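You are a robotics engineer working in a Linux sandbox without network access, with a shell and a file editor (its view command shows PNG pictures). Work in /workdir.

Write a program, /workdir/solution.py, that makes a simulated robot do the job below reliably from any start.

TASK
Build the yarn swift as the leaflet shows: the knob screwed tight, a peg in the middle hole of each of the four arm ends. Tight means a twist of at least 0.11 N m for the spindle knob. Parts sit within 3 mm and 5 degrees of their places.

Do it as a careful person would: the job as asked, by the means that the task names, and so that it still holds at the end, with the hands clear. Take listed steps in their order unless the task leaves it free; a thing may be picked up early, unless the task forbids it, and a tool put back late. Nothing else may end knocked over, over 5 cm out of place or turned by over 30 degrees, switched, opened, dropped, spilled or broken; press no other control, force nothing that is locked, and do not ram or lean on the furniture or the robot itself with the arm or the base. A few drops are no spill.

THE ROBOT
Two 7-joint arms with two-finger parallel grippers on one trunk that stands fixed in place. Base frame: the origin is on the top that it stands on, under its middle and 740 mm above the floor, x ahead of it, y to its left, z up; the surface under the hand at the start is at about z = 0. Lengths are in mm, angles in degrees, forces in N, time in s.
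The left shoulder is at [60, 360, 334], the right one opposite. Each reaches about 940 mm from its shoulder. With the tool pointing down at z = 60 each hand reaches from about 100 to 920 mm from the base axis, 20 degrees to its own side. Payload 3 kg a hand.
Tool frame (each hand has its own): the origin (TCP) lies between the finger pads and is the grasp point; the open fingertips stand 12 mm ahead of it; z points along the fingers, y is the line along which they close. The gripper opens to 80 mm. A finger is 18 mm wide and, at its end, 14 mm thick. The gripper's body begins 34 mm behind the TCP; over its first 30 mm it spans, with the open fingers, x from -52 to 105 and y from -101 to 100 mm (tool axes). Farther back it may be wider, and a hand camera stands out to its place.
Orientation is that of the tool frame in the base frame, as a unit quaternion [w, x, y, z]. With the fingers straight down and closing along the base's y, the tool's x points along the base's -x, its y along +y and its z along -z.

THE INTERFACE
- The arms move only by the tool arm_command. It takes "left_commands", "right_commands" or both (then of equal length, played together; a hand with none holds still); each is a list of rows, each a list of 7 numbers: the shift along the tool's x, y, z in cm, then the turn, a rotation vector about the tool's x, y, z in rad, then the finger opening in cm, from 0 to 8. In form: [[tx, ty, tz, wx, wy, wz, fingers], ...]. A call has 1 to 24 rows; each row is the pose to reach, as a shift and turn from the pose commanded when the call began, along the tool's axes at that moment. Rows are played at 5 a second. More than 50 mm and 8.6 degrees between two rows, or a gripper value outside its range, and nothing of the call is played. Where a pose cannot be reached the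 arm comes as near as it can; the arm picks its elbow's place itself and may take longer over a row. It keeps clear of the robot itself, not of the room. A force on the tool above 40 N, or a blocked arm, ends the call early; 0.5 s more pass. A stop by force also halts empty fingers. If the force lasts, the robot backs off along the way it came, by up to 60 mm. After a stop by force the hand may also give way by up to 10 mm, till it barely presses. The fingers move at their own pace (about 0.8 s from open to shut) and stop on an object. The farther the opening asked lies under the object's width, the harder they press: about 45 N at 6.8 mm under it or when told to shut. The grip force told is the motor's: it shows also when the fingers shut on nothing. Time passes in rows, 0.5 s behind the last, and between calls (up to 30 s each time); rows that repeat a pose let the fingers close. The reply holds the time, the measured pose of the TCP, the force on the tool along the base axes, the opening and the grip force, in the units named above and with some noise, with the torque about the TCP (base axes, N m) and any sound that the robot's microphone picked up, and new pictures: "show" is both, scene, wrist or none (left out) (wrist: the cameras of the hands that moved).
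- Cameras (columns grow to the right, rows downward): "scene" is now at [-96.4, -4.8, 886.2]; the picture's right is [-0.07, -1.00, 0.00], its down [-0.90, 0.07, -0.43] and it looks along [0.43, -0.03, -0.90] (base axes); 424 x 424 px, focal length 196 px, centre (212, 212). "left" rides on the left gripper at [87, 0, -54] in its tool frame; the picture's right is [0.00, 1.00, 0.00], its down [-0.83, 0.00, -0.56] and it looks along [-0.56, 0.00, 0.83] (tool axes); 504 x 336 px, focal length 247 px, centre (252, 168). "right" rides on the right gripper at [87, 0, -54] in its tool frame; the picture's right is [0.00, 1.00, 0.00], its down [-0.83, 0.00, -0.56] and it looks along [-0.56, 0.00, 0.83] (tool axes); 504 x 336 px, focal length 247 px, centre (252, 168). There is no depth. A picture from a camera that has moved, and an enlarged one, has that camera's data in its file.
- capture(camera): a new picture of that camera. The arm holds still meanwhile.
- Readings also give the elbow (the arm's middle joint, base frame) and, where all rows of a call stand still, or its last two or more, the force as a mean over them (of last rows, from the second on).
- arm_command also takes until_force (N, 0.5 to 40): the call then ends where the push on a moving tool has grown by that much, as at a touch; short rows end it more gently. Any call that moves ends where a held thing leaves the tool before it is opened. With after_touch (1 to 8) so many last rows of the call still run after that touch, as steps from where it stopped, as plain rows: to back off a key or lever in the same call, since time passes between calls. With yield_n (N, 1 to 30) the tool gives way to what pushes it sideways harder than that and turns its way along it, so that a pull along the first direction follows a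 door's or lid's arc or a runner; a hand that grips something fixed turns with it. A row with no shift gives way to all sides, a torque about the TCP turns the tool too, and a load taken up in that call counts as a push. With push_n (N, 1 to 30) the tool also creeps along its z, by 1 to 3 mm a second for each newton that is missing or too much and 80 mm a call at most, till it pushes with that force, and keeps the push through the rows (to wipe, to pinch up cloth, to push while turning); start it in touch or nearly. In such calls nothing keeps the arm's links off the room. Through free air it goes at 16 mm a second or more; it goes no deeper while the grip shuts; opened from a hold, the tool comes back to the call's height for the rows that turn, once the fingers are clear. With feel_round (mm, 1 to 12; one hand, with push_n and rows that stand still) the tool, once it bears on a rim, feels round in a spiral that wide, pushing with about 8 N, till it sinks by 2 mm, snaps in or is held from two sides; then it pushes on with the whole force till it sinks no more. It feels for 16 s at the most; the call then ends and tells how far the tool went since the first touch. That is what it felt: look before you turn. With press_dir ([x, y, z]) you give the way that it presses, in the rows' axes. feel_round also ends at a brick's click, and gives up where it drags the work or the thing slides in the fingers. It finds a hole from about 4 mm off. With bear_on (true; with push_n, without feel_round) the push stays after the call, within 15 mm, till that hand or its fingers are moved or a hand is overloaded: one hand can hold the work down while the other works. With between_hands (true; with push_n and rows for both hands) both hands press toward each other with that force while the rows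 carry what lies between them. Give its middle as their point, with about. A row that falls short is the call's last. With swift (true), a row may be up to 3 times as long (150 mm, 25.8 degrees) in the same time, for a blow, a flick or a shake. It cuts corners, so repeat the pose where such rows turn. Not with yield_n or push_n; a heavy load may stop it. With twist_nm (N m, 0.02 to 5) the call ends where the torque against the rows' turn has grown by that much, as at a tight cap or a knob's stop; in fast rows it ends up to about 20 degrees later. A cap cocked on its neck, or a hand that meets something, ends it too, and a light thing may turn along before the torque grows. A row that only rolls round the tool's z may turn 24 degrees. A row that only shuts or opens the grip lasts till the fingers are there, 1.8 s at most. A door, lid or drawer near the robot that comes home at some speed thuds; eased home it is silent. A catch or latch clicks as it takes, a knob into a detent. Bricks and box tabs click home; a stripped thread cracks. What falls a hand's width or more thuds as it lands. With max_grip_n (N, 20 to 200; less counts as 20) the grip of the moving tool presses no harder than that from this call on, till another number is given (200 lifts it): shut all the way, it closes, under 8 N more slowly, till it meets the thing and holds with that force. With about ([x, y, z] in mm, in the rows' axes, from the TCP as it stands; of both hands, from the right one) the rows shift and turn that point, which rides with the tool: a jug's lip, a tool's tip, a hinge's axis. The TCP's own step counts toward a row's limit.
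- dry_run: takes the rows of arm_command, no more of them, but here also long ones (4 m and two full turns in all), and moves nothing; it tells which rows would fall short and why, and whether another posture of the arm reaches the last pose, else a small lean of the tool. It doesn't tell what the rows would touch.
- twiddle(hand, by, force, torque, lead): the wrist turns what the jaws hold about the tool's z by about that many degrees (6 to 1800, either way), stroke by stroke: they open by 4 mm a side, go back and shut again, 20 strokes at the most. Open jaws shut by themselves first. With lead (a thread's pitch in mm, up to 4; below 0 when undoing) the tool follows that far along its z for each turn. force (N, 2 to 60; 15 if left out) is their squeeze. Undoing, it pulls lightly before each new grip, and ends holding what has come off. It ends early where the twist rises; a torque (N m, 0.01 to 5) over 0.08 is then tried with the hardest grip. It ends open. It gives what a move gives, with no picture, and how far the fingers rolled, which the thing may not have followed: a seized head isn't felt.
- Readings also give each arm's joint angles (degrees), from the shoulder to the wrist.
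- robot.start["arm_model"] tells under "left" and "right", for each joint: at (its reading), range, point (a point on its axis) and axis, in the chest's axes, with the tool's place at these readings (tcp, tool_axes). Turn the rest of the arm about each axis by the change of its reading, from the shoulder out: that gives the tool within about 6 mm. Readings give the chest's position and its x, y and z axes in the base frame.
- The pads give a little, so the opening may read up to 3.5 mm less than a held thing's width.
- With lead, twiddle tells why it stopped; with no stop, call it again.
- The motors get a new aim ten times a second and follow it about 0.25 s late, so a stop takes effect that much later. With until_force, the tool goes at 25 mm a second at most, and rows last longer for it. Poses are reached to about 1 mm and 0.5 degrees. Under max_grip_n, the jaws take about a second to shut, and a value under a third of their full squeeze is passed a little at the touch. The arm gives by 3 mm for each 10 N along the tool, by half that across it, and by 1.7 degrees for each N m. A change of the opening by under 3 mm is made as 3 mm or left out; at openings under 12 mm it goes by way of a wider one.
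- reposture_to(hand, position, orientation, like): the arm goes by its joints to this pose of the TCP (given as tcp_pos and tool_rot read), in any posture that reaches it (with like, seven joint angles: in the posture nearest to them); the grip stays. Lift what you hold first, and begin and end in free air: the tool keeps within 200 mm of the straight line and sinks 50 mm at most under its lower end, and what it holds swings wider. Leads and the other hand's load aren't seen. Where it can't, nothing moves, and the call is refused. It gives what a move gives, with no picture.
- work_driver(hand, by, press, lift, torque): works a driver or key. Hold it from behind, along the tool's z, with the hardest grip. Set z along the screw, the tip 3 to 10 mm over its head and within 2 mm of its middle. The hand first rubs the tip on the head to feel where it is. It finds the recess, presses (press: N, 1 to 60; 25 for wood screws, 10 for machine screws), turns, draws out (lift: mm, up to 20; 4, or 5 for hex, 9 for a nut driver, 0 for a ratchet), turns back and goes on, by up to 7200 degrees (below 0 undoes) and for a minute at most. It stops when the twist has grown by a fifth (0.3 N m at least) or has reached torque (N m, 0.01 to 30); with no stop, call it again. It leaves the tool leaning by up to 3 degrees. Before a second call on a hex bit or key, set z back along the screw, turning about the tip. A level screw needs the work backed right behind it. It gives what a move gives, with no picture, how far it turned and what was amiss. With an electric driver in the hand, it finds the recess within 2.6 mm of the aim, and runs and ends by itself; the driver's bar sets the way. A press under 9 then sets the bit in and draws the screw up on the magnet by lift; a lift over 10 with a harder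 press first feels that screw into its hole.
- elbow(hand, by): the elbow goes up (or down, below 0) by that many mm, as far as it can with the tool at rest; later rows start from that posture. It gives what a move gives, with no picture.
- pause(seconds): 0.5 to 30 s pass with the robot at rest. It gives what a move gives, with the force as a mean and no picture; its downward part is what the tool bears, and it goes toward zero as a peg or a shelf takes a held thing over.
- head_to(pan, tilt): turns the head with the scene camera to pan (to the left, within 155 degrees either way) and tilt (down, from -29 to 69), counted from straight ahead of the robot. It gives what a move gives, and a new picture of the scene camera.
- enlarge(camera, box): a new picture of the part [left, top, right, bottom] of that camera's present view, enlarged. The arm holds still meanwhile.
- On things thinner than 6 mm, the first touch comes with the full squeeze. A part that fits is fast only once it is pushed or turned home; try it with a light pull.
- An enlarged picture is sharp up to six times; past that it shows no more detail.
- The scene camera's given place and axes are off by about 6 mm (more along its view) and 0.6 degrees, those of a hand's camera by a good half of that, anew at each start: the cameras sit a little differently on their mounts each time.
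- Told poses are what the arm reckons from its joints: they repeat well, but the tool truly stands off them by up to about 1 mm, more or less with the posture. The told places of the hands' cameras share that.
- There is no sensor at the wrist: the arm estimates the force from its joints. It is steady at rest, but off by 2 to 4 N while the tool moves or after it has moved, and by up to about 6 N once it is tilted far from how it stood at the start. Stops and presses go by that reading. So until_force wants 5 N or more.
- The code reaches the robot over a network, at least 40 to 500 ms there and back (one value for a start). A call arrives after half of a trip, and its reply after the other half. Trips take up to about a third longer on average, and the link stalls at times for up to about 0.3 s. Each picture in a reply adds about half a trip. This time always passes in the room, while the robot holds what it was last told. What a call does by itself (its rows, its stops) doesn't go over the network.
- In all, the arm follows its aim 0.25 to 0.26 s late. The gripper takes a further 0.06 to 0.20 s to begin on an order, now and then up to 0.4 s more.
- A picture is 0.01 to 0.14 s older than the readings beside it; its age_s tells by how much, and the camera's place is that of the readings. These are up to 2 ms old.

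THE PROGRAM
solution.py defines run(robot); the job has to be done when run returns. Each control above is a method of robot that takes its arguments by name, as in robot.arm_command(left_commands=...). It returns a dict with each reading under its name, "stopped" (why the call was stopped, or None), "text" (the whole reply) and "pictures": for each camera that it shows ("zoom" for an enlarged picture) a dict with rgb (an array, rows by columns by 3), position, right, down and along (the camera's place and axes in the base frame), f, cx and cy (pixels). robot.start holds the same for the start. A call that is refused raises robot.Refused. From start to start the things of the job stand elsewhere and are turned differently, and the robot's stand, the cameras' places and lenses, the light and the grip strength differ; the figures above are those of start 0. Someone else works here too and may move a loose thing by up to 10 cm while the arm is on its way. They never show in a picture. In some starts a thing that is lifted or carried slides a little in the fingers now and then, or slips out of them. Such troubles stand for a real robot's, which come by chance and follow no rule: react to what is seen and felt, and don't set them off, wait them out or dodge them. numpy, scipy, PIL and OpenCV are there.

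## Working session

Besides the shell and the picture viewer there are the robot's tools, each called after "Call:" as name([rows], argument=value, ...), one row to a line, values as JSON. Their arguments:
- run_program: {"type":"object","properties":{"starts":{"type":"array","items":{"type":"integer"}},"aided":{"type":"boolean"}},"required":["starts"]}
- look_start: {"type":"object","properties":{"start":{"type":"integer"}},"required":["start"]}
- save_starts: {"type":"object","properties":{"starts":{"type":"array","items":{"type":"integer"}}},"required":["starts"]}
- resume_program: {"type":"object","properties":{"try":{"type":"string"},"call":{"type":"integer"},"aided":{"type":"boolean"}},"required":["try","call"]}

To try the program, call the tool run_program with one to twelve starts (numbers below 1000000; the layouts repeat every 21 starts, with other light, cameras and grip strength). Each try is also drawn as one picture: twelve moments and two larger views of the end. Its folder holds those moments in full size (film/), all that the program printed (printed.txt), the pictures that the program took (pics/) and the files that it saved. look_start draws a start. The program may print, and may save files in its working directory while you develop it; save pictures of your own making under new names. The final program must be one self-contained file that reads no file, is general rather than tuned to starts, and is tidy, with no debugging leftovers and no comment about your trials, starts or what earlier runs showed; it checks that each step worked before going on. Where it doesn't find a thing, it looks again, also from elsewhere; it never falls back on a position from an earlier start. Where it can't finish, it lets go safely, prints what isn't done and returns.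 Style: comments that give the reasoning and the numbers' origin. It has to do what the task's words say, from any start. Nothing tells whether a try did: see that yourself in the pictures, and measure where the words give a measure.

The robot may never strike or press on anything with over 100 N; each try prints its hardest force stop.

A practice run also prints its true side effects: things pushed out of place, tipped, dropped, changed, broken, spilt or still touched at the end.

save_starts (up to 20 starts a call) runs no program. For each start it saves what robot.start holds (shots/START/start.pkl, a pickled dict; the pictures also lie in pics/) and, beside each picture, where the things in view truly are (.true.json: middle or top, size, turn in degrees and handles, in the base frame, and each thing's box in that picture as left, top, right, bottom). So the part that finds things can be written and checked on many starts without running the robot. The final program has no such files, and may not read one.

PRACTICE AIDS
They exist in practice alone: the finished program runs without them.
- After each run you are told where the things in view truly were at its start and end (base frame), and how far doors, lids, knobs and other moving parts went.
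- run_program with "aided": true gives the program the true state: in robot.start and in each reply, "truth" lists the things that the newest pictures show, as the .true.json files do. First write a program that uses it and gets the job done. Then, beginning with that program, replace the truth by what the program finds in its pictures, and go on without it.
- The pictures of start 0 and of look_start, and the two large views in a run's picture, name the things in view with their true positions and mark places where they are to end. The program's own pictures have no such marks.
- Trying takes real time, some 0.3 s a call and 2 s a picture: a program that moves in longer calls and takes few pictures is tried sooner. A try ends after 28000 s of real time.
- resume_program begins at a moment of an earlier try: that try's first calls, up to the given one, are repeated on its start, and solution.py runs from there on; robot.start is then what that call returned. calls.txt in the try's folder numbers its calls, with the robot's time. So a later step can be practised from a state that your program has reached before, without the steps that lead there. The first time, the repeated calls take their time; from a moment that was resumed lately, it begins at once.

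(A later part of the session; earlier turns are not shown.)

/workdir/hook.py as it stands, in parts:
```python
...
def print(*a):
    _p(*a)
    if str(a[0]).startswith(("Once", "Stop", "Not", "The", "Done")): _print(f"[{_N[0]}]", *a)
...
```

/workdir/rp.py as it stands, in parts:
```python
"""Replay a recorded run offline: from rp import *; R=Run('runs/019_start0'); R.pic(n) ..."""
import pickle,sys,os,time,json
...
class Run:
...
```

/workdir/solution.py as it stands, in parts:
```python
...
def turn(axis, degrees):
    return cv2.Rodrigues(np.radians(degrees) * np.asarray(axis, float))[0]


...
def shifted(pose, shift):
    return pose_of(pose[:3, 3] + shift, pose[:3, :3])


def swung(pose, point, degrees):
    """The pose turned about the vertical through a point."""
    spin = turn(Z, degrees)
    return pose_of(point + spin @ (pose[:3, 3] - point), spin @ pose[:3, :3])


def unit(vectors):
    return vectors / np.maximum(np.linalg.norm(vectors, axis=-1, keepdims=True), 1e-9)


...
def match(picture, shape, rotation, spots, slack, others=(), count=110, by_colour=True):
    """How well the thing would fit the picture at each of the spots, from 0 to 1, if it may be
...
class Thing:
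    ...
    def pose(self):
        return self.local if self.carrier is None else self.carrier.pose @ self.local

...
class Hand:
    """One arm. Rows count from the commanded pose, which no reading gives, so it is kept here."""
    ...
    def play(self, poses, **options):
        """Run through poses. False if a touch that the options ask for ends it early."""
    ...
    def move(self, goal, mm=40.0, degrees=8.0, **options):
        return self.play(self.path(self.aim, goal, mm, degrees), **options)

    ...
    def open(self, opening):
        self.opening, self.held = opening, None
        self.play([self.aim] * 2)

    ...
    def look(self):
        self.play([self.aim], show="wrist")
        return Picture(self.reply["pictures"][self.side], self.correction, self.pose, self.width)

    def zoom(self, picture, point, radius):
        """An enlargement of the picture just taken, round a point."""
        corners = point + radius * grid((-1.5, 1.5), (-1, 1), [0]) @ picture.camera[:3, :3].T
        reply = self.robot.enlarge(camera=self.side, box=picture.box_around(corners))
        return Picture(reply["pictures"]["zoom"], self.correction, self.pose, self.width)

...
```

```bash
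cd /workdir && cut -c1-200 runs/020_start0/trace.txt | head -130
```

```text
[8] survey lost: []
[38] cal [array([-1. , -1.7, -6.7]), array([-0.1,  3. ,  1.4])] [515.1 -20.   22. ] yaw 90.0 tilt 0.0 head [  5.  -15.6  10.1] lost []
[43] examine washer [407.1 -56.   15. ] yaw 0.3 tilt 0.0 moved [1.8 0.6 3.5] lost []
[44]   plan left cost 1.3 open 50 pick [407.1 -56.   27.1 -89.7  32.    0. ] place [520.  370.   27.1  -0.   32.   -0. ]
[46]   confirm [-0.1 -0.1  0. ]
[51]   confirm [0.1 0.1 0. ]
[52]   grasped 36.7 [43.9, 42.2, 12.4, 104.0, -28.4, 65.6, -15.5]
[55]   in hand [ 0.  -0.2 -0.2] [0.3 0.2 0.2] q 0.83
[60]   put down washer [521.1 370.6  15.9] yaw 90.1 tilt 0.2
[67] examine cross foot [ 410.  -315.1   22. ] yaw 90.1 tilt 180.0 moved [ 0.4  1.4 -0. ] lost []
[68]   plan right cost 6.5 open 46 pick [ 410.1 -350.1   33.   -89.9   36.     0. ] place [550.1 -20.   33.   -0.   36.   -0. ]
[70]   confirm [-0.2  0.2 -0. ]
[77]   confirm [ 0.2 -0.3 -0. ]
[78]   grasped 33.8 [-4.8, 17.3, -2.9, 151.8, 69.0, 39.7, 17.1]
[82]   in hand [ 0.  -1.   0.4] [-1.1  0.1 -0.3] q 0.94
[82]   swift [515.3 -20.3  22. ] yaw 90.2 tilt 0.0 q 0.80 wheel 45.0
[83]   aim [-0.  0.  0.]
[142]   inserted entry 111 end 7.7 at 7.8 off [-0.4  2.2] caught ['83', '83', '83', '83', '84', '84'] [20.9, 52.1, 11.6, 83.1, 7.3, 77.9, 27.3]
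[147]   swift [515.  -19.1  22. ] yaw 90.2 tilt 0.0 q 0.90 wheel 45.0
[147]   sits cross foot True [-0.3  0.5 -0.4] tilt 0.3 q 0.88
[151] examine spacer [ 515.1 -230.3   31. ] yaw -0.2 tilt 0.0 moved [ 0.3 -0.3  0. ] lost []
[152]   plan right cost 5.9 open 44 pick [ 515.1 -230.3   51.    14.8   34.    -0. ] place [515.  -19.1  73.   75.2  34.    0. ]
[154]   confirm [ 0.2 -0.   0. ]
[158]   confirm [0.  0.2 0. ]
[159]   grasped 30.2 [4.7, 34.0, 11.3, 114.5, -6.1, 66.6, 5.0]
[163]   in hand [-0.  -0.6  0.2] [-0.1  0.6 -0.1] q 0.97
[163]   swift [515.2 -18.8  22. ] yaw 90.3 tilt 0.0 q 0.85 wheel 45.0
[164]   aim [0.  0.1 0. ]
[188]   inserted entry 89 end 16.8 at 15.7 off [-0.1 -0.1] caught [] [23.3, 41.7, 22.4, 96.3, -31.3, 78.3, -14.7]
[192]   swift [515. -19.  22.] yaw 90.2 tilt 0.0 q 0.89 wheel 45.0
[192]   sits spacer True [-0.4 -0.2 -0. ] tilt 0.1 q 0.81
[196] examine washer [ 515.  -310.4   15. ] yaw 0.1 tilt 0.0 moved [-0.3 -0.   0. ] lost []
[197]   plan right cost 1.4 open 50 pick [ 515.  -310.4   27.1   45.1   32.    -0. ] place [515.  -19.   89.1  75.2  32.    0. ]
[199]   confirm [ 0.1  0.1 -0. ]
[203]   confirm [ 0.2 -0.1 -0. ]
[204]   grasped 35.8 [-4.1, 32.8, 15.4, 122.6, -30.6, 57.8, -10.3]
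[208]   in hand [-0.2  0.  -0.5] [-0.1 -0.8 -0. ] q 0.54
[208]   swift [515.2 -19.   22. ] yaw 90.3 tilt 0.0 q 0.84 wheel 45.0
[209]   aim [-0. -0.  0.]
[229]   inserted entry 49 end 0.1 at -0.0 off [-0.3 -0.1] caught [] [19.2, 42.1, 27.0, 97.3, -34.2, 78.2, -12.8]
[233]   swift [515.  -19.1  22. ] yaw 90.3 tilt 0.0 q 0.85 wheel 45.0
[233]   sits washer True [-0.5  0.1 -0.4] tilt 1.0 q 0.92
[237] examine arm [ 620.  -256.1   20. ] yaw 90.1 tilt 0.0 moved [0.  0.1 0. ] lost []
[238]   plan right cost 2.0 open 40 pick [ 620.  -224.1   29.    90.1   34.     0. ] place [492.2   3.4  99.  135.3  34.   -0. ]
[240]   confirm [ 0.3 -0.3 -0. ]
[247]   confirm [ 0.1  0.3 -0. ]
[248]   grasped 27.6 [1.0, 43.5, 22.3, 105.8, -55.6, 62.4, -30.5]
[252]   in hand [-0.2  0.3  0.4] [-0.5  0.4 -0.2] q 0.93
[252]   swift [515.2 -19.   22. ] yaw 90.0 tilt 0.0 q 0.86 wheel 45.0
[253]   aim [-0.1  0.   0. ]
[272]   inserted entry 41 end 0.0 at -0.4 off [-0.2 -0.1] caught [] [13.4, 32.9, 36.5, 118.0, -66.5, 60.0, -40.1]
[276]   swift [514.7 -18.9  22. ] yaw 90.3 tilt 0.0 q 0.80 wheel 44.6
[276]   sits arm True [-0.  -0.2 -0.3] tilt 0.3 q 0.96
[282] examine arm [619.7 216.3  20. ] yaw 90.0 tilt 180.0 moved [ -5.2 -10.4  11. ] lost []
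[283]   plan left cost 6.6 open 40 pick [619.7 161.3  29.  -90.   34.   -0. ] place [ 475.7  -57.7   99.  -135.1   34.    -0. ]
[285]   confirm [ 0.3 -0.2 -0. ]
[288]   confirm [-0.1  0.3 -0. ]
[289]   grasped 27.6 [27.2, 43.8, -0.5, 100.9, -35.6, 57.7, -38.2]
[293]   in hand [ 0.2  0.6 -0.1] [ 0.1 -0.4  0.3] q 0.99
[293]   swift [514.6 -18.3  22. ] yaw 90.1 tilt 0.0 q 0.91 wheel 44.6
[294]   aim [ 0.  -0.2  0. ]
[353] Once more: the arm does not go on.
[358]   put down arm [620.8 259.1  19.9] yaw 89.9 tilt 179.6
[363] examine arm [620.6 259.1  20. ] yaw 89.7 tilt 180.0 moved [-0.2 -0.   0.1] lost []
[364]   plan left cost 5.6 open 40 pick [620.3 204.1  29.  -90.3  34.   -0. ] place [ 475.5  -57.    99.  -135.3   34.    -0. ]
[366]   confirm [ 0.4 -0.3 -0. ]
[373]   confirm [-0.1  0.3 -0. ]
[374]   grasped 27.6 [22.0, 41.3, 1.1, 105.7, -40.1, 54.8, -37.8]
[378]   in hand [-0.1 -0.  -0.1] [ 0.  -0.7  0.2] q 0.99
[378]   swift [513. -19.  22.] yaw 89.4 tilt 0.0 q 0.90 wheel 44.5
[379]   aim [ 0.1 -0.   0. ]
[398]   inserted entry 41 end 0.0 at -0.2 off [ 0.7 -0.7] caught [] [39.6, 31.7, 14.5, 112.5, -54.1, 55.6, -44.5]
[402]   swift [513.5 -19.8  22. ] yaw 89.7 tilt 0.0 q 0.92 wheel 44.2
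[402]   sits arm True [0.1 0.5 0.4] tilt 0.2 q 0.98
[406] examine washer [520.8 369.9  15. ] yaw 89.8 tilt 0.0 moved [ 0.4 -0.4  0. ] lost []
[407]   plan left cost 1.4 open 50 pick [520.8 369.9  27.1  -0.2  32.    0. ] place [513.5 -19.8 115.1 -90.3  32.    0. ]
[409]   confirm [ 0.1 -0.  -0. ]
[416]   confirm [-0.2  0.   0. ]
[417]   grasped 36.7 [6.0, 34.2, -6.9, 118.3, 3.6, 60.1, -3.9]
[421]   in hand [-0.   0.1 -0.7] [0.2 0.1 0.1] q 0.78
[421]   swift [513.3 -19.3  22. ] yaw 89.6 tilt 0.0 q 0.75 wheel 44.4
[422]   aim [ 0.1 -0.1  0. ]
[432]   inserted entry 23 end 2.8 at 3.2 off [-0.4  0. ] caught [] [35.0, 37.1, 13.3, 97.3, -30.9, 74.1, -27.4]
[437]   swift [513.7 -19.3  22. ] yaw 89.8 tilt 0.0 q 0.93 wheel 44.1
[437]   sits washer True [ 0.2 -0.4 -0.7] tilt 0.4 q 1.00
[441] examine knob [514.7 280.3  18.5] yaw 38.3 tilt 0.1 moved [ 0.1 -0.9 -3. ] lost []
[442]   plan left cost 2.1 open 45 pick [514.7 280.3  28.2 -33.7  17.9  -0.1] place [513.7 -19.3 136.1 -72.2  18.    0. ]
[444]   confirm [0.3 0.3 0. ]
[451]   confirm [ 0.1 -0.1  0. ]
[452]   grasped 33.1 [8.4, 27.4, 2.8, 130.8, -13.9, 39.3, -12.4]
[456]   in hand [ 0.2  0.5 -0.5] [ 0.1  0.3 -0. ] q 0.78
[456]   swift [513.7 -19.3  22. ] yaw 89.8 tilt 0.0 q 0.78 wheel 44.1
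[457]   aim [-0.4  0.2 -0. ]
[461]   inserted entry 6 end 0.0 at 0.1 off [-0.3  0.6] caught [] [26.7, 31.1, 17.3, 104.2, -19.7, 63.2, -17.2]
[465]   swift [513.7 -19.3  22. ] yaw 89.8 tilt 0.0 q 0.96 wheel 44.1
[465]   sits knob True [-0.3 -0.1 -3.3] tilt 1.1 q 0.86
[467]   swift [513.7 -19.3  22. ] yaw 89.8 tilt 0.0 q 0.96 wheel 44.1
[467]   sits knob True [-0.3 -0.2 -3.3] tilt 1.0 q 0.87
[474] stroke 144.01324355486395 [514.  -20.3 128.7] [-4.3  4.1 18.1] [0.4 0.1 0.1] 33.1
[480] stroke 287.8694847877598 [514.6 -19.8 129.2] [-4.3  4.9 21.5] [0.2 0.2 0.1] 33.1
[486] stroke 432.00810955848397 [514.4 -20.  129.1] [-2.1  2.1 17.9] [0.2 0.3 0.1] 33.1
[492] stroke 575.9130236588471 [514.6 -19.4 128.5] [-2.1  4.5 19.2] [0.2 0.2 0.1] 33.1
[498] stroke 719.8040572203847 [514.1 -19.9 128.1] [-3.9  3.6 18.1] [0.2 0.2 0.1] 33.1
[504] stroke 863.8038787265706 [514.3 -19.6 128.1] [-2.3  4.  17. ] [0.2 0.1 0.1] 33.1
[510] stroke 1008.0276680539228 [513.5 -19.7 128.3] [-3.9  3.9 18.2] [0.  0.2 0.1] 33.1
[516] stroke 1152.2809152556506 [513.4 -19.9 128.5] [-3.7  1.6 18.6] [0.1 0.1 0.1] 33.1
[522] stroke 1296.3898529671746 [513.7 -20.4 128.1] [-3.8  1.9 18.3] [0.1 0.2 0.1] 33.1
[528] stroke 1440.3899794890106 [513.6 -20.  128.4] [-4.   6.8 18.4] [0.1 0.2 0.1] 33.1
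[534] stroke 1584.643101818632 [513.3 -20.1 128.5] [-4.8  3.4 18.1] [0.  0.  0.2] 33.1
[540] stroke 1728.4450439199036 [514.2 -19.7 128.3] [-3.7  5.1 18. ] [0.1 0.2 0.2] 33.1
[546] stroke 1800.441604389495 [514.5 -19.8 128.6] [-3.   2.6 16.2] [0.1 0.3 0.1] 33.1
[552] stroke 1872.6916000071442 [514.8 -19.7 128.8] [-5.1  3.2 18.3] [0.1 0.2 0.1] 33.1
[558] stroke 1944.5314305553143 [514.3 -20.4 128.9] [-3.1  3.5 16.6] [-0.2  0.2  0.1] 33.1
[564] stroke 2016.6217467576075 [514.2 -20.5 128.4] [-2.1  3.9 16. ] [0.2 0.3 0.1] 33.1
[570] stroke 2088.529202393472 [514.8 -19.7 128.9] [-6.2  1.6 19.5] [0.1 0.1 0.1] 33.1
[588] stop 2150.3836086004094 [514.8 -19.2 128.3] [-1.1 -0.9  2.2] [ 0.3 -0.1  0.1] stopped in row 18 (left hand): the torque grew by the amount asked; the commanded pose is now the measured one 0.147
[606] proof 2155.8501335396186 [515.5 -19.4 128.4] [-4.4  6.3 18.6] 0.13500000000000004
[620] idle -0.012500000000000002
[636] stop 2161.6961078590452 [515.8 -18.8 128.9] [-1.6 -2.5  2.2] [ 0.4 -0.1  0. ] stopped in row 3 (left hand): the torque grew by the amount asked; the commanded pose is now the measured one 0.0466
[654] proof 2166.627764895303 [517.  -19.5 128.7] [ 0.3 -0.3 17.4] 0.40416666666666673
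[668] idle 0.12000000000000004
[671]   swift [513.7 -19.3  22. ] yaw 89.8 tilt 0.0 q 0.26 wheel 41.2
[671]   sits knob True [ 2.8 -0.2 -2.9] tilt 1.6 q 0.85
[673]   swift [513.7 -19.3  22. ] yaw 89.8 tilt 0.0 q 0.27 wheel 41.1
[681]   swung arm 3.9
[684]   swift [513.7 -19.3  22. ] yaw 89.8 tilt 0.0 q 0.33 wheel 44.8
[688] examine peg [415.2 170.1  65.5] yaw -0.2 tilt 0.0 moved [0.8 0.5 0. ] lost []
[698] examine peg [415.2 170.1  65.5] yaw -0.2 tilt 0.0 moved [ 0. -0.  0.] lost []
[698] Once more: there is no way to put the peg aside.
[702] examine peg [415.1 169.9  65.5] yaw -0.1 tilt 0.0 moved [-0.1 -0.2  0. ] lost []
```

```bash
cd /workdir && python3 - <<'E'
from rp import *
np.set_printoptions(precision=2,suppress=True,linewidth=200)
R=Run('020_start0')
row=[]
for n in range(566,670):
    name,k,r=R.log[n]
    if name=='pause': row.append(r['left_torque'][2]); continue
    if row: print('     ',np.array(row)); row=[]
    if name=='arm_command': print(n,len(k['left_commands']),np.round(k['left_commands'][-1],2)[[2,5,6]],r['left_tcp_pos'],r['left_torque'],r['left_contact_force'][2],r['left_joint angles'][6],r['left_grip_width'])
print()
for n in range(296,354):
    name,k,r=R.log[n]
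    if name=='arm_command' and k['left_commands'][-1][2]>0.05: print(n,r['left_tcp_pos'],r['left_contact_force'],end=' | ' if n%2 else '\n')
E
```

```text
566 2 [0.  0.  4.6] [514.3, -20.4, 128.3] [0.2, 0.26, 0.08] 2.3 -18.4 46.1
567 9 [-0.06 -1.25  4.6 ] [514.7, -18.9, 129.2] [-0.01, 0.18, 0.06] 1.9 47.2 46.1
568 2 [0. 0. 0.] [514.5, -19.2, 129.2] [0.02, 0.26, 0.07] 1.7 47.1 33.1
569 3 [0.8 0.  0. ] [515.1, -19.2, 129.2] [0.05, 0.23, 0.06] 19.0 47.1 33.1
570 20 [0.   1.26 0.  ] [514.8, -19.7, 128.9] [0.05, 0.14, 0.06] 19.5 -18.7 33.1
571 1 [-0.79 -0.    0.  ] [514.1, -19.2, 128.8] [0.04, 0.02, 0.1] 1.7 -18.5 33.1
572 2 [0.  0.  4.6] [514.1, -19.2, 128.8] [0.23, 0.0, 0.08] 1.4 -18.5 46.1
573 10 [-0.01 -1.26  4.6 ] [513.6, -18.9, 128.3] [0.18, -0.13, 0.14] 0.4 47.6 46.1
574 2 [0. 0. 0.] [514.0, -18.9, 128.5] [0.13, -0.09, 0.08] 0.2 47.6 33.1
575 3 [0.8 0.  0. ] [514.6, -19.1, 128.7] [0.09, 0.0, 0.09] 16.3 47.6 33.1
576 20 [0.   1.26 0.  ] [514.8, -19.2, 128.3] [0.32, -0.08, 0.15] 2.2 -9.1 33.1
      [0.15 0.15 0.15 0.15 0.15 0.14 0.15 0.15 0.15 0.14 0.14 0.15]
589 1 [ 0. -0.  0.] [514.8, -19.4, 128.3] [0.32, -0.09, 0.14] 1.7 -9.0 33.1
590 2 [0.  0.  4.6] [514.8, -19.4, 128.3] [0.32, -0.07, 0.15] 1.5 -9.0 46.1
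591 1 [0.  0.  4.6] [514.8, -19.4, 128.3] [0.33, -0.06, 0.14] 1.6 -9.0 46.1
592 2 [0. 0. 0.] [514.7, -19.4, 128.3] [0.32, -0.08, 0.14] 1.6 -9.0 33.1
593 3 [0.8 0.  0. ] [515.4, -19.3, 128.4] [0.37, 0.17, 0.15] 19.6 -9.2 33.1
594 4 [0.  0.1 0. ] [515.5, -19.4, 128.4] [0.08, 0.3, 0.23] 18.6 -14.3 33.1
      [0.21 0.19 0.17 0.15 0.15 0.13 0.11 0.12 0.11 0.1  0.09 0.09]
607 1 [-0.81 -0.    0.  ] [515.0, -19.6, 128.3] [-0.04, -0.24, 0.06] 0.5 -14.3 33.1
608 2 [0.  0.  4.6] [515.0, -19.6, 128.3] [0.04, -0.1, -0.01] 0.4 -14.3 46.1
      [-0.01 -0.01 -0.02 -0.01 -0.01 -0.02 -0.01 -0.02 -0.01 -0.01 -0.01 -0.01]
621 10 [-0.06 -1.26  4.6 ] [513.5, -19.7, 129.1] [0.29, -0.05, 0.05] -1.2 51.5 46.1
622 2 [0. 0. 0.] [513.6, -19.5, 129.0] [0.17, -0.08, 0.24] 0.9 51.5 32.9
623 3 [0.8 0.  0. ] [514.6, -19.5, 128.8] [0.22, -0.13, 0.15] 17.6 51.5 32.9
624 20 [0.   1.26 0.  ] [515.8, -18.8, 128.9] [0.41, -0.14, 0.02] 2.2 46.0 32.9
      [0.03 0.04 0.05 0.04 0.04 0.04 0.05 0.05 0.05 0.05 0.06 0.06]
637 1 [0. 0. 0.] [515.7, -19.1, 128.9] [0.43, -0.15, 0.06] 0.9 46.1 32.9
638 2 [0.  0.  4.6] [515.7, -19.0, 128.8] [0.38, -0.11, 0.06] 0.7 46.1 45.8
639 1 [0.  0.  4.6] [515.7, -19.0, 128.8] [0.37, -0.11, 0.07] 0.8 46.1 45.8
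640 2 [0. 0. 0.] [515.7, -19.1, 128.8] [0.38, -0.13, 0.06] 0.9 46.1 32.9
641 3 [0.8 0.  0. ] [516.3, -19.1, 128.9] [0.34, 0.09, 0.1] 18.8 46.2 32.9
642 4 [0.  0.1 0. ] [517.0, -19.5, 128.7] [0.52, -0.07, 0.53] 17.4 41.7 33.1
      [0.48 0.48 0.43 0.42 0.42 0.38 0.39 0.4  0.4  0.34 0.36 0.35]
655 1 [-0.78 -0.    0.  ] [516.0, -19.7, 128.6] [0.47, -0.15, 0.15] 1.4 41.1 33.1
656 2 [0.  0.  4.6] [515.4, -19.0, 128.2] [0.4, -0.17, 0.12] 2.4 40.7 46.1
      [0.13 0.12 0.12 0.12 0.12 0.11 0.12 0.12 0.12 0.12 0.12 0.12]
669 2 [-3.28  0.    4.6 ] [515.2, -19.2, 161.7] [0.07, 0.09, -0.08] 2.5 39.4 46.1

297 [476.1, -56.8, 139.7] [1.2, 0.3, 2.5] | 298 [476.1, -57.9, 136.2] [-0.7, -1.9, 0.6]
299 [476.1, -57.5, 133.6] [1.2, -1.3, 2.0] | 300 [476.3, -57.1, 130.3] [0.9, -0.7, 0.6]
301 [475.1, -57.3, 127.0] [-0.1, 0.2, 1.1] | 302 [475.4, -56.9, 123.6] [1.3, -1.8, 2.6]
303 [475.6, -57.2, 120.4] [0.4, 0.0, 0.7] | 304 [475.9, -57.0, 116.9] [-0.7, -0.9, 1.0]
305 [475.3, -57.1, 114.3] [0.2, -0.8, 4.5] | 306 [475.8, -57.3, 113.8] [-0.3, -0.1, 8.5]
309 [475.3, -57.1, 113.9] [-0.2, 0.2, 4.2] | 310 [475.6, -57.1, 113.2] [2.2, -0.5, 9.0]
313 [475.8, -58.0, 113.9] [0.2, -0.6, 5.9] | 314 [475.9, -58.1, 113.5] [-0.8, 2.4, 9.5]
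316 [476.3, -56.4, 115.4] [0.2, 0.7, 2.7]
317 [476.4, -56.6, 113.9] [0.9, 1.1, 5.9] | 318 [476.4, -56.7, 113.6] [0.0, 1.3, 8.7]
321 [475.2, -57.6, 113.7] [1.8, 0.3, 5.8] | 322 [475.4, -57.5, 113.1] [1.1, 1.4, 10.8]
324 [476.2, -57.4, 114.8] [1.0, 1.9, 1.1]
325 [476.4, -57.6, 113.6] [0.8, 1.6, 7.9] | 326 [476.4, -57.8, 113.4] [-0.5, 1.1, 10.5]
329 [475.8, -56.2, 113.8] [2.6, 0.6, 5.5] | 330 [475.8, -56.4, 113.5] [1.5, 0.4, 7.9]
333 [475.7, -58.6, 113.5] [0.1, 0.3, 3.8] | 334 [475.7, -58.6, 113.0] [-0.1, 0.0, 5.7]
336 [477.2, -57.4, 114.7] [-1.3, -0.5, 1.0]
337 [476.9, -56.7, 113.6] [-0.1, 0.6, 5.7] | 340 [474.5, -56.4, 113.8] [2.1, -0.3, 4.2]
341 [475.0, -56.5, 113.5] [1.0, 0.2, 5.9] | 344 [476.2, -58.7, 113.5] [-1.1, -1.3, 3.4]
345 [476.3, -58.8, 113.2] [-2.4, -0.5, 7.0] | 347 [476.2, -56.0, 115.6] [-0.6, -2.6, 1.1] | 348 [476.3, -56.0, 113.5] [0.2, -1.7, 4.0]
349 [476.3, -56.1, 113.2] [0.5, -1.0, 6.7] | 352 [474.6, -58.4, 113.6] [0.5, 0.8, 4.5]
353 [474.6, -58.4, 113.1] [0.5, 1.9, 6.9] | 
```

```bash
cd /workdir && grep -n "^30[3-6]\b\|^ *30[3-6] " runs/020_start0/calls.txt | cut -c1-160; cat > exp_snag.py <<'E'

# ---- experiment ----
SIDE, OFFSET, TOUCH = "left", 55, 114.0
def run(robot):
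    class R:
        start = dict(robot.start, arm_model={SIDE: {"point": [[60, 360 if SIDE == "left" else -360, 0]]}})
        arm_command = staticmethod(robot.arm_command)
    R.start["chest position"] = [0, 0, 334]
    h = Hand(R, SIDE); h.opening = 0
    home = shifted(h.aim, Z * (TOUCH - h.aim[2, 3]))
    hole = home[:3, 3] + OFFSET * unit(home[:3, 0] * [1, 1, 0])
    rng = np.random.default_rng(1)
    def at(o, z): return shifted(home, o + Z * z)
    def through(): return h.pose[2, 3] < TOUCH - 1.6
    def lower(o): h.play([at(o, 0), at(o, -1.5), at(o, -3)]); return through()
    def press(o, k): h.play([at(o, -5), at(o, -7), at(o, -8)]); r = h.pose[2, 3] < TOUCH - 3; return r
    def wiggle(o, k):
        u = turn(Z, 137.5 * k + a0) @ X
        h.play([at(o + s * u, -1) for s in (0, .6, 1.2, .6, 0, -.6, -1.2, -.6, 0)] + [at(o, -3)]); return through()
    def back(far, ret):
        def f(o, k):
            u = turn(Z, 137.5 * k + a0) @ X
            h.play([at(o, 1.5), at(o + far * u, 1.5), at(o + far * u, 1.5), at(o + (far - ret) * u, 1.5)]); return lower(o + (far - ret) * u)
        return f
    def twist(o, k):
        h.play([swung(at(o, -3), hole + o, a) for a in (1.5, 3, 1.5, 0, -1.5, -3, -1.5, 0)]); return through()
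    def slant(o, k):
        u = turn(Z, 137.5 * k + a0) @ X
        h.play([at(o, 1.5), at(o + 1.5 * u, 1.5), at(o + 1.5 * u, 0.5)] + [at(o + s * u, z) for s, z in ((1.1, -.3), (.7, -.7), (.3, -1.1), (-.1, -1.5), (-.3, -3))]); return through()
    def retry(o, k):
        h.play([at(o, 2)]); return lower(o)
    res = {}; free = 0
    for rep in range(9):
        for name, f in (("press", press), ("wiggle", wiggle), ("b.6", back(1.8, .6)), ("b1.2", back(2.4, 1.2)), ("twist", twist), ("slant", slant), ("retry", retry)):
            for _ in range(5):
                a0 = rng.uniform(0, 360); o = 1.0 * turn(Z, rng.uniform(0, 360)) @ X
                h.play([at(-2 * o, 3), at(-2 * o, 3), at(o, 3), at(o, 3)])
                if not lower(o): break
                free += 1
                h.play([at(o, 0), at(o, 3)])
            else: continue
            for k in range(1, 2 if name == "press" else 7):
                if f(o, k): break
            else: k = 9
            res.setdefault(name, []).append(k)
            h.play([at(o, 0), at(o, 3)])
    print("free", free, h.pose[:3, 3], h.width)
    for k, v in res.items(): print(k, v)
E
cat src/*.py exp_snag.py > solution.py
```

```text
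303:303 406.1 s arm_command
304:304 407.1 s arm_command
305:305 408.2 s arm_command
306:306 409.2 s arm_command
```

Call:
resume_program(try="020_start0", call=304)

```text
start 0: the program ran to its end; ended at 1496 s after 937 calls; force stops 0; side effects: swift arm1 is still touched; picture: runs/021_start0/film.png
truly, at the start (base frame, mm): cross foot middle [410.0, -315.0, 22.0], turned 90.0 degrees; swift spacer middle [515.0, -230.0, 31.0], turned 90.0 degrees; swift arm middle [620.0, -256.0, 20.0], turned 90.0 degrees; nylon washer middle [515.0, -310.0, 15.0], turned 90.0 degrees; swift arm middle [620.0, 216.0, 20.0], turned 90.0 degrees; nylon washer middle [407.0, -56.0, 15.0], turned -30.0 degrees; yarn peg middle [415.0, 170.0, 66.0], turned 90.0 degrees; yarn peg middle [415.0, 228.0, 66.0], turned 90.0 degrees; yarn peg middle [415.0, 286.0, 66.0], turned 90.0 degrees; yarn peg middle [415.0, 344.0, 66.0], turned 90.0 degrees; spindle knob middle [515.0, 280.0, 22.0], turned 90.0 degrees; swift foot with spindle middle [515.0, -20.0, 67.0], turned 90.0 degrees; grey project board middle [515.0, -20.0, 16.0], turned 90.0 degrees; yarn swift leaflet middle [208.0, -31.0, 133.0], turned 80.0 degrees
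truly, at the end (base frame, mm): cross foot middle [514.0, -18.0, 22.0], turned 176.0 degrees; swift arm middle [514.0, -18.0, 90.0], turned 134.0 degrees; swift arm middle [515.0, -17.0, 113.0], turned 44.0 degrees; yarn peg middle [415.0, 170.0, 66.0], turned 90.0 degrees; yarn peg middle [415.0, 228.0, 66.0], turned 90.0 degrees; yarn peg middle [415.0, 286.0, 66.0], turned 90.0 degrees; spindle knob middle [515.0, 280.0, 22.0], turned 90.0 degrees; swift foot with spindle middle [515.0, -18.0, 67.0], turned 86.0 degrees; grey project board middle [515.0, -20.0, 16.0], turned 90.0 degrees; yarn swift leaflet middle [208.0, -31.0, 133.0], turned 80.0 degrees
free 311 [476.1 -55.5 116.9] 27.6
press [9]
```

```bash
cd /workdir && cat > exp_snag.py <<'E'

# ---- experiment ----
SIDE, OFFSET, TOUCH = "left", 55, 114.0
def run(robot):
    class R:
        start = dict(robot.start, arm_model={SIDE: {"point": [[60, 360 if SIDE == "left" else -360, 0]]}})
        arm_command = staticmethod(robot.arm_command)
        enlarge = staticmethod(robot.enlarge)
    R.start["chest position"] = [0, 0, 334]
    np.set_printoptions(precision=1, suppress=True)
    h = Hand(R, SIDE); h.opening = 0
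    home = shifted(h.aim, Z * (TOUCH - h.aim[2, 3]))
    hole = home[:3, 3] + OFFSET * unit(home[:3, 0] * [1, 1, 0])
    def at(o, z): return shifted(home, o + Z * z)
    def lower(o, z0):
        h.move(at(o, -3), mm=1.6); a = h.pose[2, 3]
        if a > TOUCH - 1.6: h.move(at(o, -5), mm=1.6)
        return f"{a:.1f}" + (f"/{h.pose[2, 3]:.1f}" if a > TOUCH - 1.6 else "")
    o = np.zeros(3)
    print("first", lower(o, 3), h.pose[:3, 3])
    h.zoom(h.look(), hole * [1, 1, 0] + 115 * Z, 12)
    for lift in (1.5, 3, 6, 10):
        for far in (0.7, 1.5, 2.5):
            out = []
            for k in range(8):
                h.move(at(o, lift), mm=3)
                o = far * turn(Z, 137.5 * k) @ X
                h.move(at(o, lift))
                if k == 0 and far == 2.5: h.zoom(h.look(), hole * [1, 1, 0] + 118 * Z, 12)
                out.append(lower(o, lift))
            print(lift, far, *out)
E
cat src/*.py exp_snag.py > solution.py
```

```text
(no output)
```

Call:
resume_program(try="020_start0", call=304)

```text
start 0: the program ran to its end; ended at 803 s after 333 calls; force stops 0; side effects: swift arm1 is still touched; picture: runs/022_start0/film.png
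truly, at the start (base frame, mm): cross foot middle [410.0, -315.0, 22.0], turned 90.0 degrees; swift spacer middle [515.0, -230.0, 31.0], turned 90.0 degrees; swift arm middle [620.0, -256.0, 20.0], turned 90.0 degrees; nylon washer middle [515.0, -310.0, 15.0], turned 90.0 degrees; swift arm middle [620.0, 216.0, 20.0], turned 90.0 degrees; nylon washer middle [407.0, -56.0, 15.0], turned -30.0 degrees; yarn peg middle [415.0, 170.0, 66.0], turned 90.0 degrees; yarn peg middle [415.0, 228.0, 66.0], turned 90.0 degrees; yarn peg middle [415.0, 286.0, 66.0], turned 90.0 degrees; yarn peg middle [415.0, 344.0, 66.0], turned 90.0 degrees; spindle knob middle [515.0, 280.0, 22.0], turned 90.0 degrees; swift foot with spindle middle [515.0, -20.0, 67.0], turned 90.0 degrees; grey project board middle [515.0, -20.0, 16.0], turned 90.0 degrees; yarn swift leaflet middle [208.0, -31.0, 133.0], turned 80.0 degrees
truly, at the end (base frame, mm): cross foot middle [516.0, -17.0, 22.0], turned 178.0 degrees; swift arm middle [516.0, -17.0, 90.0], turned 135.0 degrees; swift arm middle [516.0, -18.0, 106.0], turned 44.0 degrees; yarn peg middle [415.0, 170.0, 66.0], turned 90.0 degrees; yarn peg middle [415.0, 228.0, 66.0], turned 90.0 degrees; yarn peg middle [415.0, 286.0, 66.0], turned 90.0 degrees; swift foot with spindle middle [516.0, -18.0, 67.0], turned 88.0 degrees; grey project board middle [515.0, -20.0, 16.0], turned 90.0 degrees; yarn swift leaflet middle [208.0, -31.0, 133.0], turned 80.0 degrees
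first 111.2 [476.2 -56.9 111.2]
1.5 0.7 113.9/113.4 111.2 113.5/112.7 110.9 111.7 113.2/113.0 113.1/109.5 111.8
1.5 1.5 113.3/113.0 113.1/112.7 112.9/112.4 113.2/112.8 112.9/109.4 113.2/112.8 112.9/112.6 112.5/112.2
1.5 2.5 113.3/112.9 113.0/112.6 113.0/112.8 112.7/112.3 112.9/110.0 113.2/112.9 112.9/112.5 112.3
3 0.7 112.8/112.5 112.7/112.4 113.0/112.6 112.6/112.3 112.5/110.3 112.7/112.4 112.7/112.4 112.0
3 1.5 112.9/112.6 112.7/112.4 112.6/112.3 112.7/112.4 111.2 112.7/112.4 112.5/112.3 111.4
3 2.5 112.7/112.4 112.6/112.2 112.1 112.2 111.5 112.3 112.3 111.5
6 0.7 112.4 112.3 112.1 112.2 111.8 112.3 112.2 111.0
6 1.5 112.2 112.3 112.2 111.9 111.2 112.2 112.0 111.4
6 2.5 111.8 111.9 112.0 112.2 111.3 112.3 111.9 111.7
10 0.7 112.0 111.9 111.0 112.0 111.3 111.8 112.1 111.7
10 1.5 111.9 111.8 111.7 111.6 111.4 111.8 111.1 111.7
10 2.5 111.9 111.7 111.6 111.7 110.9 112.1 111.6 111.6
```

```bash
cd /workdir && python3 - <<'E'
from PIL import Image
import glob
fs=sorted(glob.glob('/workdir/runs/022_start0/pics/*_zoom.png'))
ims=[Image.open(f) for f in fs][-5:]
M=Image.new('RGB',(504*3,336*((len(ims)+2)//3)))
for k,i in enumerate(ims): M.paste(i,(k%3*504,k//3*336))
M.resize((1008,448)).save('/tmp/a.png')
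E
cat > exp_snag.py <<'E'

# ---- experiment ----
SIDE, OFFSET = "left", 55
def run(robot):
    class R:
        start = dict(robot.start, arm_model={SIDE: {"point": [[60, 360 if SIDE == "left" else -360, 0]]}})
        arm_command = staticmethod(robot.arm_command)
    R.start["chest position"] = [0, 0, 334]
    h = Hand(R, SIDE); h.opening = 0
    T = [114.0]
    home = shifted(h.aim, Z * -h.aim[2, 3])
    hole = home[:3, 3] + OFFSET * unit(home[:3, 0] * [1, 1, 0])
    rng = np.random.default_rng(1)
    def at(o, z): return shifted(home, o + Z * (z + T[0]))
    def through(): return h.pose[2, 3] < T[0] - 1.9
    def lower(o): h.play([at(o, 0), at(o, -1.5), at(o, -3)]); return through()
    def wiggle(o, k):
        u = turn(Z, 137.5 * k + a0) @ X
        h.play([at(o + s * u, -.8) for s in (0, .8, 1.6, 1.2, .8, .4, 0, -.4, -.8, -1.2, -1.6, -1.2, -.8, -.4, 0)] + [at(o, -3)]); return through()
    def back(far, ret):
        def f(o, k):
            u = turn(Z, 137.5 * k + a0) @ X
            h.play([at(o, 1.5), at(o + far * u, 1.5), at(o + far * u, 1.5), at(o + (far - ret) * u, 1.5)]); return lower(o + (far - ret) * u)
        return f
    def twist(o, k):
        h.play([swung(at(o, -2), hole + o, a) for a in (1.5, 3, 1.5, 0, -1.5, -3, -1.5, 0)] + [at(o, -3)]); return through()
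    def slant(o, k):
        u = turn(Z, 137.5 * k + a0) @ X
        h.play([at(o, 1.5), at(o + 2 * u, 1.5), at(o + 2 * u, 0.5)] + [at(o + s * u, z) for s, z in ((1.6, 0), (1.3, -.4), (1, -.7), (.7, -1), (.4, -1.3), (.1, -1.6), (0, -3))]); return through()
    res = {}; free = 0
    for rep in range(9):
        for name, f in (("wiggle", wiggle), ("b.7", back(2, .7)), ("b1.3", back(2.5, 1.3)), ("b1.8", back(3, 1.8)), ("ring", back(.9, 0)), ("twist", twist), ("slant", slant)):
            for _ in range(5):
                a0 = rng.uniform(0, 360); o = 1.0 * turn(Z, rng.uniform(0, 360)) @ X
                h.play([at(-2 * o, 2), at(-2 * o, 2), at(o, 2), at(o, 2)])
                if not lower(o): break
                free += 1
                h.play([at(o, 0), at(o, 2)])
            else: continue
            T[0] = h.pose[2, 3] + 0.4
            for k in range(1, 6):
                if f(o, k): break
                T[0] = min(T[0], h.pose[2, 3] + 0.4)
            else: k = 9
            res.setdefault(name, []).append(k)
            h.play([at(o, 0), at(o, 2)])
    print("free", free, h.pose[:3, 3], h.width, T)
    for k, v in res.items(): print(k, v)
E
cat src/*.py exp_snag.py > solution.py
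```

```text
(no output)
```

View /tmp/a.png

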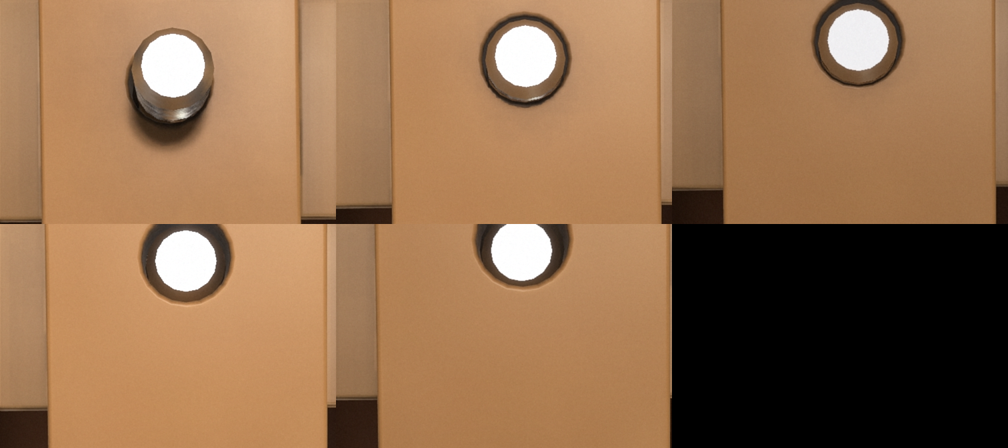

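Call:
resume_program(try="020_start0", call=304)

```text
start 0: the program ran to its end; ended at 1423 s after 665 calls; force stops 0; side effects: swift arm1 is still touched; picture: runs/023_start0/film.png
truly, at the start (base frame, mm): cross foot middle [410.0, -315.0, 22.0], turned 90.0 degrees; swift spacer middle [515.0, -230.0, 31.0], turned 90.0 degrees; swift arm middle [620.0, -256.0, 20.0], turned 90.0 degrees; nylon washer middle [515.0, -310.0, 15.0], turned 90.0 degrees; swift arm middle [620.0, 216.0, 20.0], turned 90.0 degrees; nylon washer middle [407.0, -56.0, 15.0], turned -30.0 degrees; yarn peg middle [415.0, 170.0, 66.0], turned 90.0 degrees; yarn peg middle [415.0, 228.0, 66.0], turned 90.0 degrees; yarn peg middle [415.0, 286.0, 66.0], turned 90.0 degrees; yarn peg middle [415.0, 344.0, 66.0], turned 90.0 degrees; spindle knob middle [515.0, 280.0, 22.0], turned 90.0 degrees; swift foot with spindle middle [515.0, -20.0, 67.0], turned 90.0 degrees; grey project board middle [515.0, -20.0, 16.0], turned 90.0 degrees; yarn swift leaflet middle [208.0, -31.0, 133.0], turned 80.0 degrees
truly, at the end (base frame, mm): cross foot middle [515.0, -19.0, 22.0], turned 179.0 degrees; swift arm middle [515.0, -19.0, 90.0], turned 135.0 degrees; swift arm middle [515.0, -17.0, 223.0], turned 44.0 degrees; nylon washer middle [521.0, 370.0, 15.0], turned 60.0 degrees; yarn peg middle [415.0, 170.0, 66.0], turned 90.0 degrees; yarn peg middle [415.0, 228.0, 66.0], turned 90.0 degrees; yarn peg middle [415.0, 286.0, 66.0], turned 90.0 degrees; yarn peg middle [415.0, 344.0, 66.0], turned 90.0 degrees; spindle knob middle [515.0, 280.0, 22.0], turned 90.0 degrees; swift foot with spindle middle [515.0, -19.0, 67.0], turned 89.0 degrees; grey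 project board middle [515.0, -20.0, 16.0], turned 90.0 degrees; yarn swift leaflet middle [208.0, -31.0, 133.0], turned 80.0 degrees
free 2 [476.1 -54.5 229.5] 27.6 [np.float64(219.70000000000002)]
wiggle [1, 2, 9, 9, 9, 9, 9, 9, 9]
b.7 [5, 3, 9, 9, 9, 9, 9, 9, 9]
b1.3 [1, 9, 9, 9, 9, 9, 9, 9, 9]
b1.8 [9, 9, 9, 9, 9, 9, 9, 9, 9]
ring [9, 9, 9, 9, 9, 9, 9, 9, 9]
twist [1, 9, 9, 9, 9, 9, 9, 9, 9]
slant [3, 9, 9, 9, 9, 9, 9, 9, 9]
```

```bash
cd /workdir && python3 - <<'E'
from rp import *
import collections,re
c=collections.Counter()
for d in ('019_start0','020_start0'):
    R=Run(d)
    for name,k,r in R.log[1:]:
        for line in r['text'].split('\n'):
            if not re.match(r'(left|right)_|clock|chest|head pan',line): c[name,re.sub(r'[-\d.]+','#',line)[:150]]+=1
for k,v in c.most_common(30): print(v,k)
print(R.log[306][2].keys())
E
cat > exp_snag.py <<'E'

# ---- experiment ----
SIDE, OFFSET = "left", 55
def run(robot):
    L = []
    def cmd(**k):
        r = robot.arm_command(**k); L.append((k, r)); return r
    class R:
        start = dict(robot.start, arm_model={SIDE: {"point": [[60, 360 if SIDE == "left" else -360, 0]]}})
        arm_command = staticmethod(cmd)
    R.start["chest position"] = [0, 0, 334]
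    h = Hand(R, SIDE); h.opening = 0
    T = [114.0]; off = [0.0]
    home = shifted(h.aim, Z * -h.aim[2, 3])
    hole = home[:3, 3] + OFFSET * unit(home[:3, 0] * [1, 1, 0])
    rng = np.random.default_rng(1)
    def at(o, z): return shifted(home, o + Z * (z + T[0]))
    def through(): return h.pose[2, 3] < T[0] - 1.9
    def lower(o): h.play([at(o, 0), at(o, -1.5), at(o, -3)]); return through()
    def wiggle(o, k):
        u = turn(Z, 137.5 * k + a0) @ X
        h.play([at(o + s * u, -.8) for s in (0, .8, 1.6, 1.2, .8, .4, 0, -.4, -.8, -1.2, -1.6, -1.2, -.8, -.4, 0)] + [at(o, -3)]); return through()
    def back(far, ret):
        def f(o, k):
            u = turn(Z, 137.5 * k + a0) @ X
            h.play([at(o, 1.5), at(o + far * u, 1.5), at(o + far * u, 1.5), at(o + (far - ret) * u, 1.5)]); return lower(o + (far - ret) * u)
        return f
    def twist(o, k):
        h.play([swung(at(o, -2), hole + o, a) for a in (1.5, 3, 1.5, 0, -1.5, -3, -1.5, 0)] + [at(o, -3)]); return through()
    def slant(o, k):
        u = turn(Z, 137.5 * k + a0) @ X
        h.play([at(o, 1.5), at(o + 2 * u, 1.5), at(o + 2 * u, 0.5)] + [at(o + s * u, z) for s, z in ((1.6, 0), (1.3, -.4), (1, -.7), (.7, -1), (.4, -1.3), (.1, -1.6), (0, -3))]); return through()
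    res = {}; free = 0; resets = []
    for rep in range(9):
        for name, f in (("wiggle", wiggle), ("b.7", back(2, .7)), ("b1.3", back(2.5, 1.3)), ("b1.8", back(3, 1.8)), ("ring", back(.9, 0)), ("twist", twist), ("slant", slant)):
            for _ in range(5):
                a0 = rng.uniform(0, 360); o = 1.0 * turn(Z, rng.uniform(0, 360)) @ X
                h.play([at(-2 * o, 2), at(-2 * o, 2), at(o, 2), at(o, 2)])
                if abs(h.pose[2, 3] - h.aim[2, 3]) > 1:
                    resets.append((len(L), round(h.pose[2, 3] - h.aim[2, 3], 1))); h.aim = shifted(h.aim, Z * (h.pose[2, 3] - h.aim[2, 3])); h.play([at(o, 2)])
                if not lower(o): break
                free += 1
                h.play([at(o, 0), at(o, 2)])
            else: continue
            T[0] = h.pose[2, 3] + 0.4
            for k in range(1, 6):
                if f(o, k): break
                T[0] = min(T[0], h.pose[2, 3] + 0.4)
            else: k = 9
            res.setdefault(name, []).append(k)
            h.play([at(o, 0), at(o, 2)])
    print("free", free, h.pose[:3, 3], h.width, T, resets)
    for k, v in res.items(): print(k, v)
    import pickle; pickle.dump(L, open("L.pkl", "wb"))
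E
cat src/*.py exp_snag.py > solution.py
```

```text
757 ('arm_command', "right joints allow a turn about the tool's z of: [#, #]")
505 ('arm_command', "left joints allow a turn about the tool's z of: [#, #]")
53 ('enlarge', '# times; it has an f, cx and cy of its own')
32 ('dry_run', 'right hand would fall short: row #, #, #, #, # (row #: the arm would meet the other arm; short by # mm and # degrees; another posture of the arm reach')
22 ('dry_run', 'every row is in reach')
16 ('dry_run', 'right hand would fall short: row #, #, #, # (row #: the arm would meet the other arm; short by # mm and # degrees; another posture of the arm reaches ')
10 ('arm_command', "stopped in row # (right hand): the force on the tool changed by as much as was asked; the commanded pose now lies on the row's line, as far along as t")
2 ('dry_run', 'left hand would fall short: row #, #, #, #, # (row #: the arm would meet the other arm; short by # mm and # degrees; another posture of the arm reache')
2 ('arm_command', "stopped in row # (left hand): the force on the tool changed by as much as was asked; the commanded pose now lies on the row's line, as far along as th")
2 ('arm_command', 'stopped in row # (left hand): the torque grew by the amount asked; the commanded pose is now the measured one')
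2 ('elbow', 'left hand out of reach, approached as far as the arm can: row #')
dict_keys(['stopped', 'text', 'clock', 'left_tcp_pos', 'left_tool_rot', 'left_contact_force', 'left_torque', 'left_grip_width', 'left_finger_force', 'left_joint angles', 'left_elbow', 'right_tcp_pos', 'right_tool_rot', 'right_contact_force', 'right_torque', 'right_grip_width', 'right_finger_force', 'right_joint angles', 'right_elbow', "left joints allow a turn about the tool's z of", 'chest position', 'chest axes', 'head pan, tilt', 'pictures'])
```

Call:
resume_program(try="020_start0", call=304)

```text
start 0: the program ran to its end; ended at 1064 s after 478 calls; force stops 0; side effects: swift arm1 is still touched; picture: runs/024_start0/film.png
truly, at the start (base frame, mm): cross foot middle [410.0, -315.0, 22.0], turned 90.0 degrees; swift spacer middle [515.0, -230.0, 31.0], turned 90.0 degrees; swift arm middle [620.0, -256.0, 20.0], turned 90.0 degrees; nylon washer middle [515.0, -310.0, 15.0], turned 90.0 degrees; swift arm middle [620.0, 216.0, 20.0], turned 90.0 degrees; nylon washer middle [407.0, -56.0, 15.0], turned -30.0 degrees; yarn peg middle [415.0, 170.0, 66.0], turned 90.0 degrees; yarn peg middle [415.0, 228.0, 66.0], turned 90.0 degrees; yarn peg middle [415.0, 286.0, 66.0], turned 90.0 degrees; yarn peg middle [415.0, 344.0, 66.0], turned 90.0 degrees; spindle knob middle [515.0, 280.0, 22.0], turned 90.0 degrees; swift foot with spindle middle [515.0, -20.0, 67.0], turned 90.0 degrees; grey project board middle [515.0, -20.0, 16.0], turned 90.0 degrees; yarn swift leaflet middle [208.0, -31.0, 133.0], turned 80.0 degrees
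truly, at the end (base frame, mm): cross foot middle [514.0, -17.0, 22.0], turned 179.0 degrees; swift arm middle [514.0, -17.0, 90.0], turned 134.0 degrees; swift arm middle [514.0, -17.0, 108.0], turned 44.0 degrees; yarn peg middle [415.0, 170.0, 66.0], turned 90.0 degrees; yarn peg middle [415.0, 228.0, 66.0], turned 90.0 degrees; yarn peg middle [415.0, 286.0, 66.0], turned 90.0 degrees; swift foot with spindle middle [514.0, -18.0, 67.0], turned 89.0 degrees; grey project board middle [515.0, -20.0, 16.0], turned 90.0 degrees; yarn swift leaflet middle [208.0, -31.0, 133.0], turned 80.0 degrees
free 20 [475.5 -55.7 111.5] 27.6 [np.float64(109.60000000000001)] [(72, np.float64(1.1)), (144, np.float64(1.2)), (275, np.float64(1.1)), (420, np.float64(1.2))]
wiggle [1, 2, 1, 1, 1, 1, 1, 1, 2]
b.7 [9, 9, 3, 9, 5, 1, 1, 2, 2]
b1.3 [1, 4, 2, 1, 2, 1, 2, 2, 4]
b1.8 [2, 2, 2, 2, 2, 1, 2, 2, 1]
ring [9, 3, 1, 2, 2, 3, 2, 1, 1]
twist [1, 9, 9, 5, 1, 2, 1, 5, 4]
slant [1, 1, 2, 2, 2, 3, 3, 1, 2]
```

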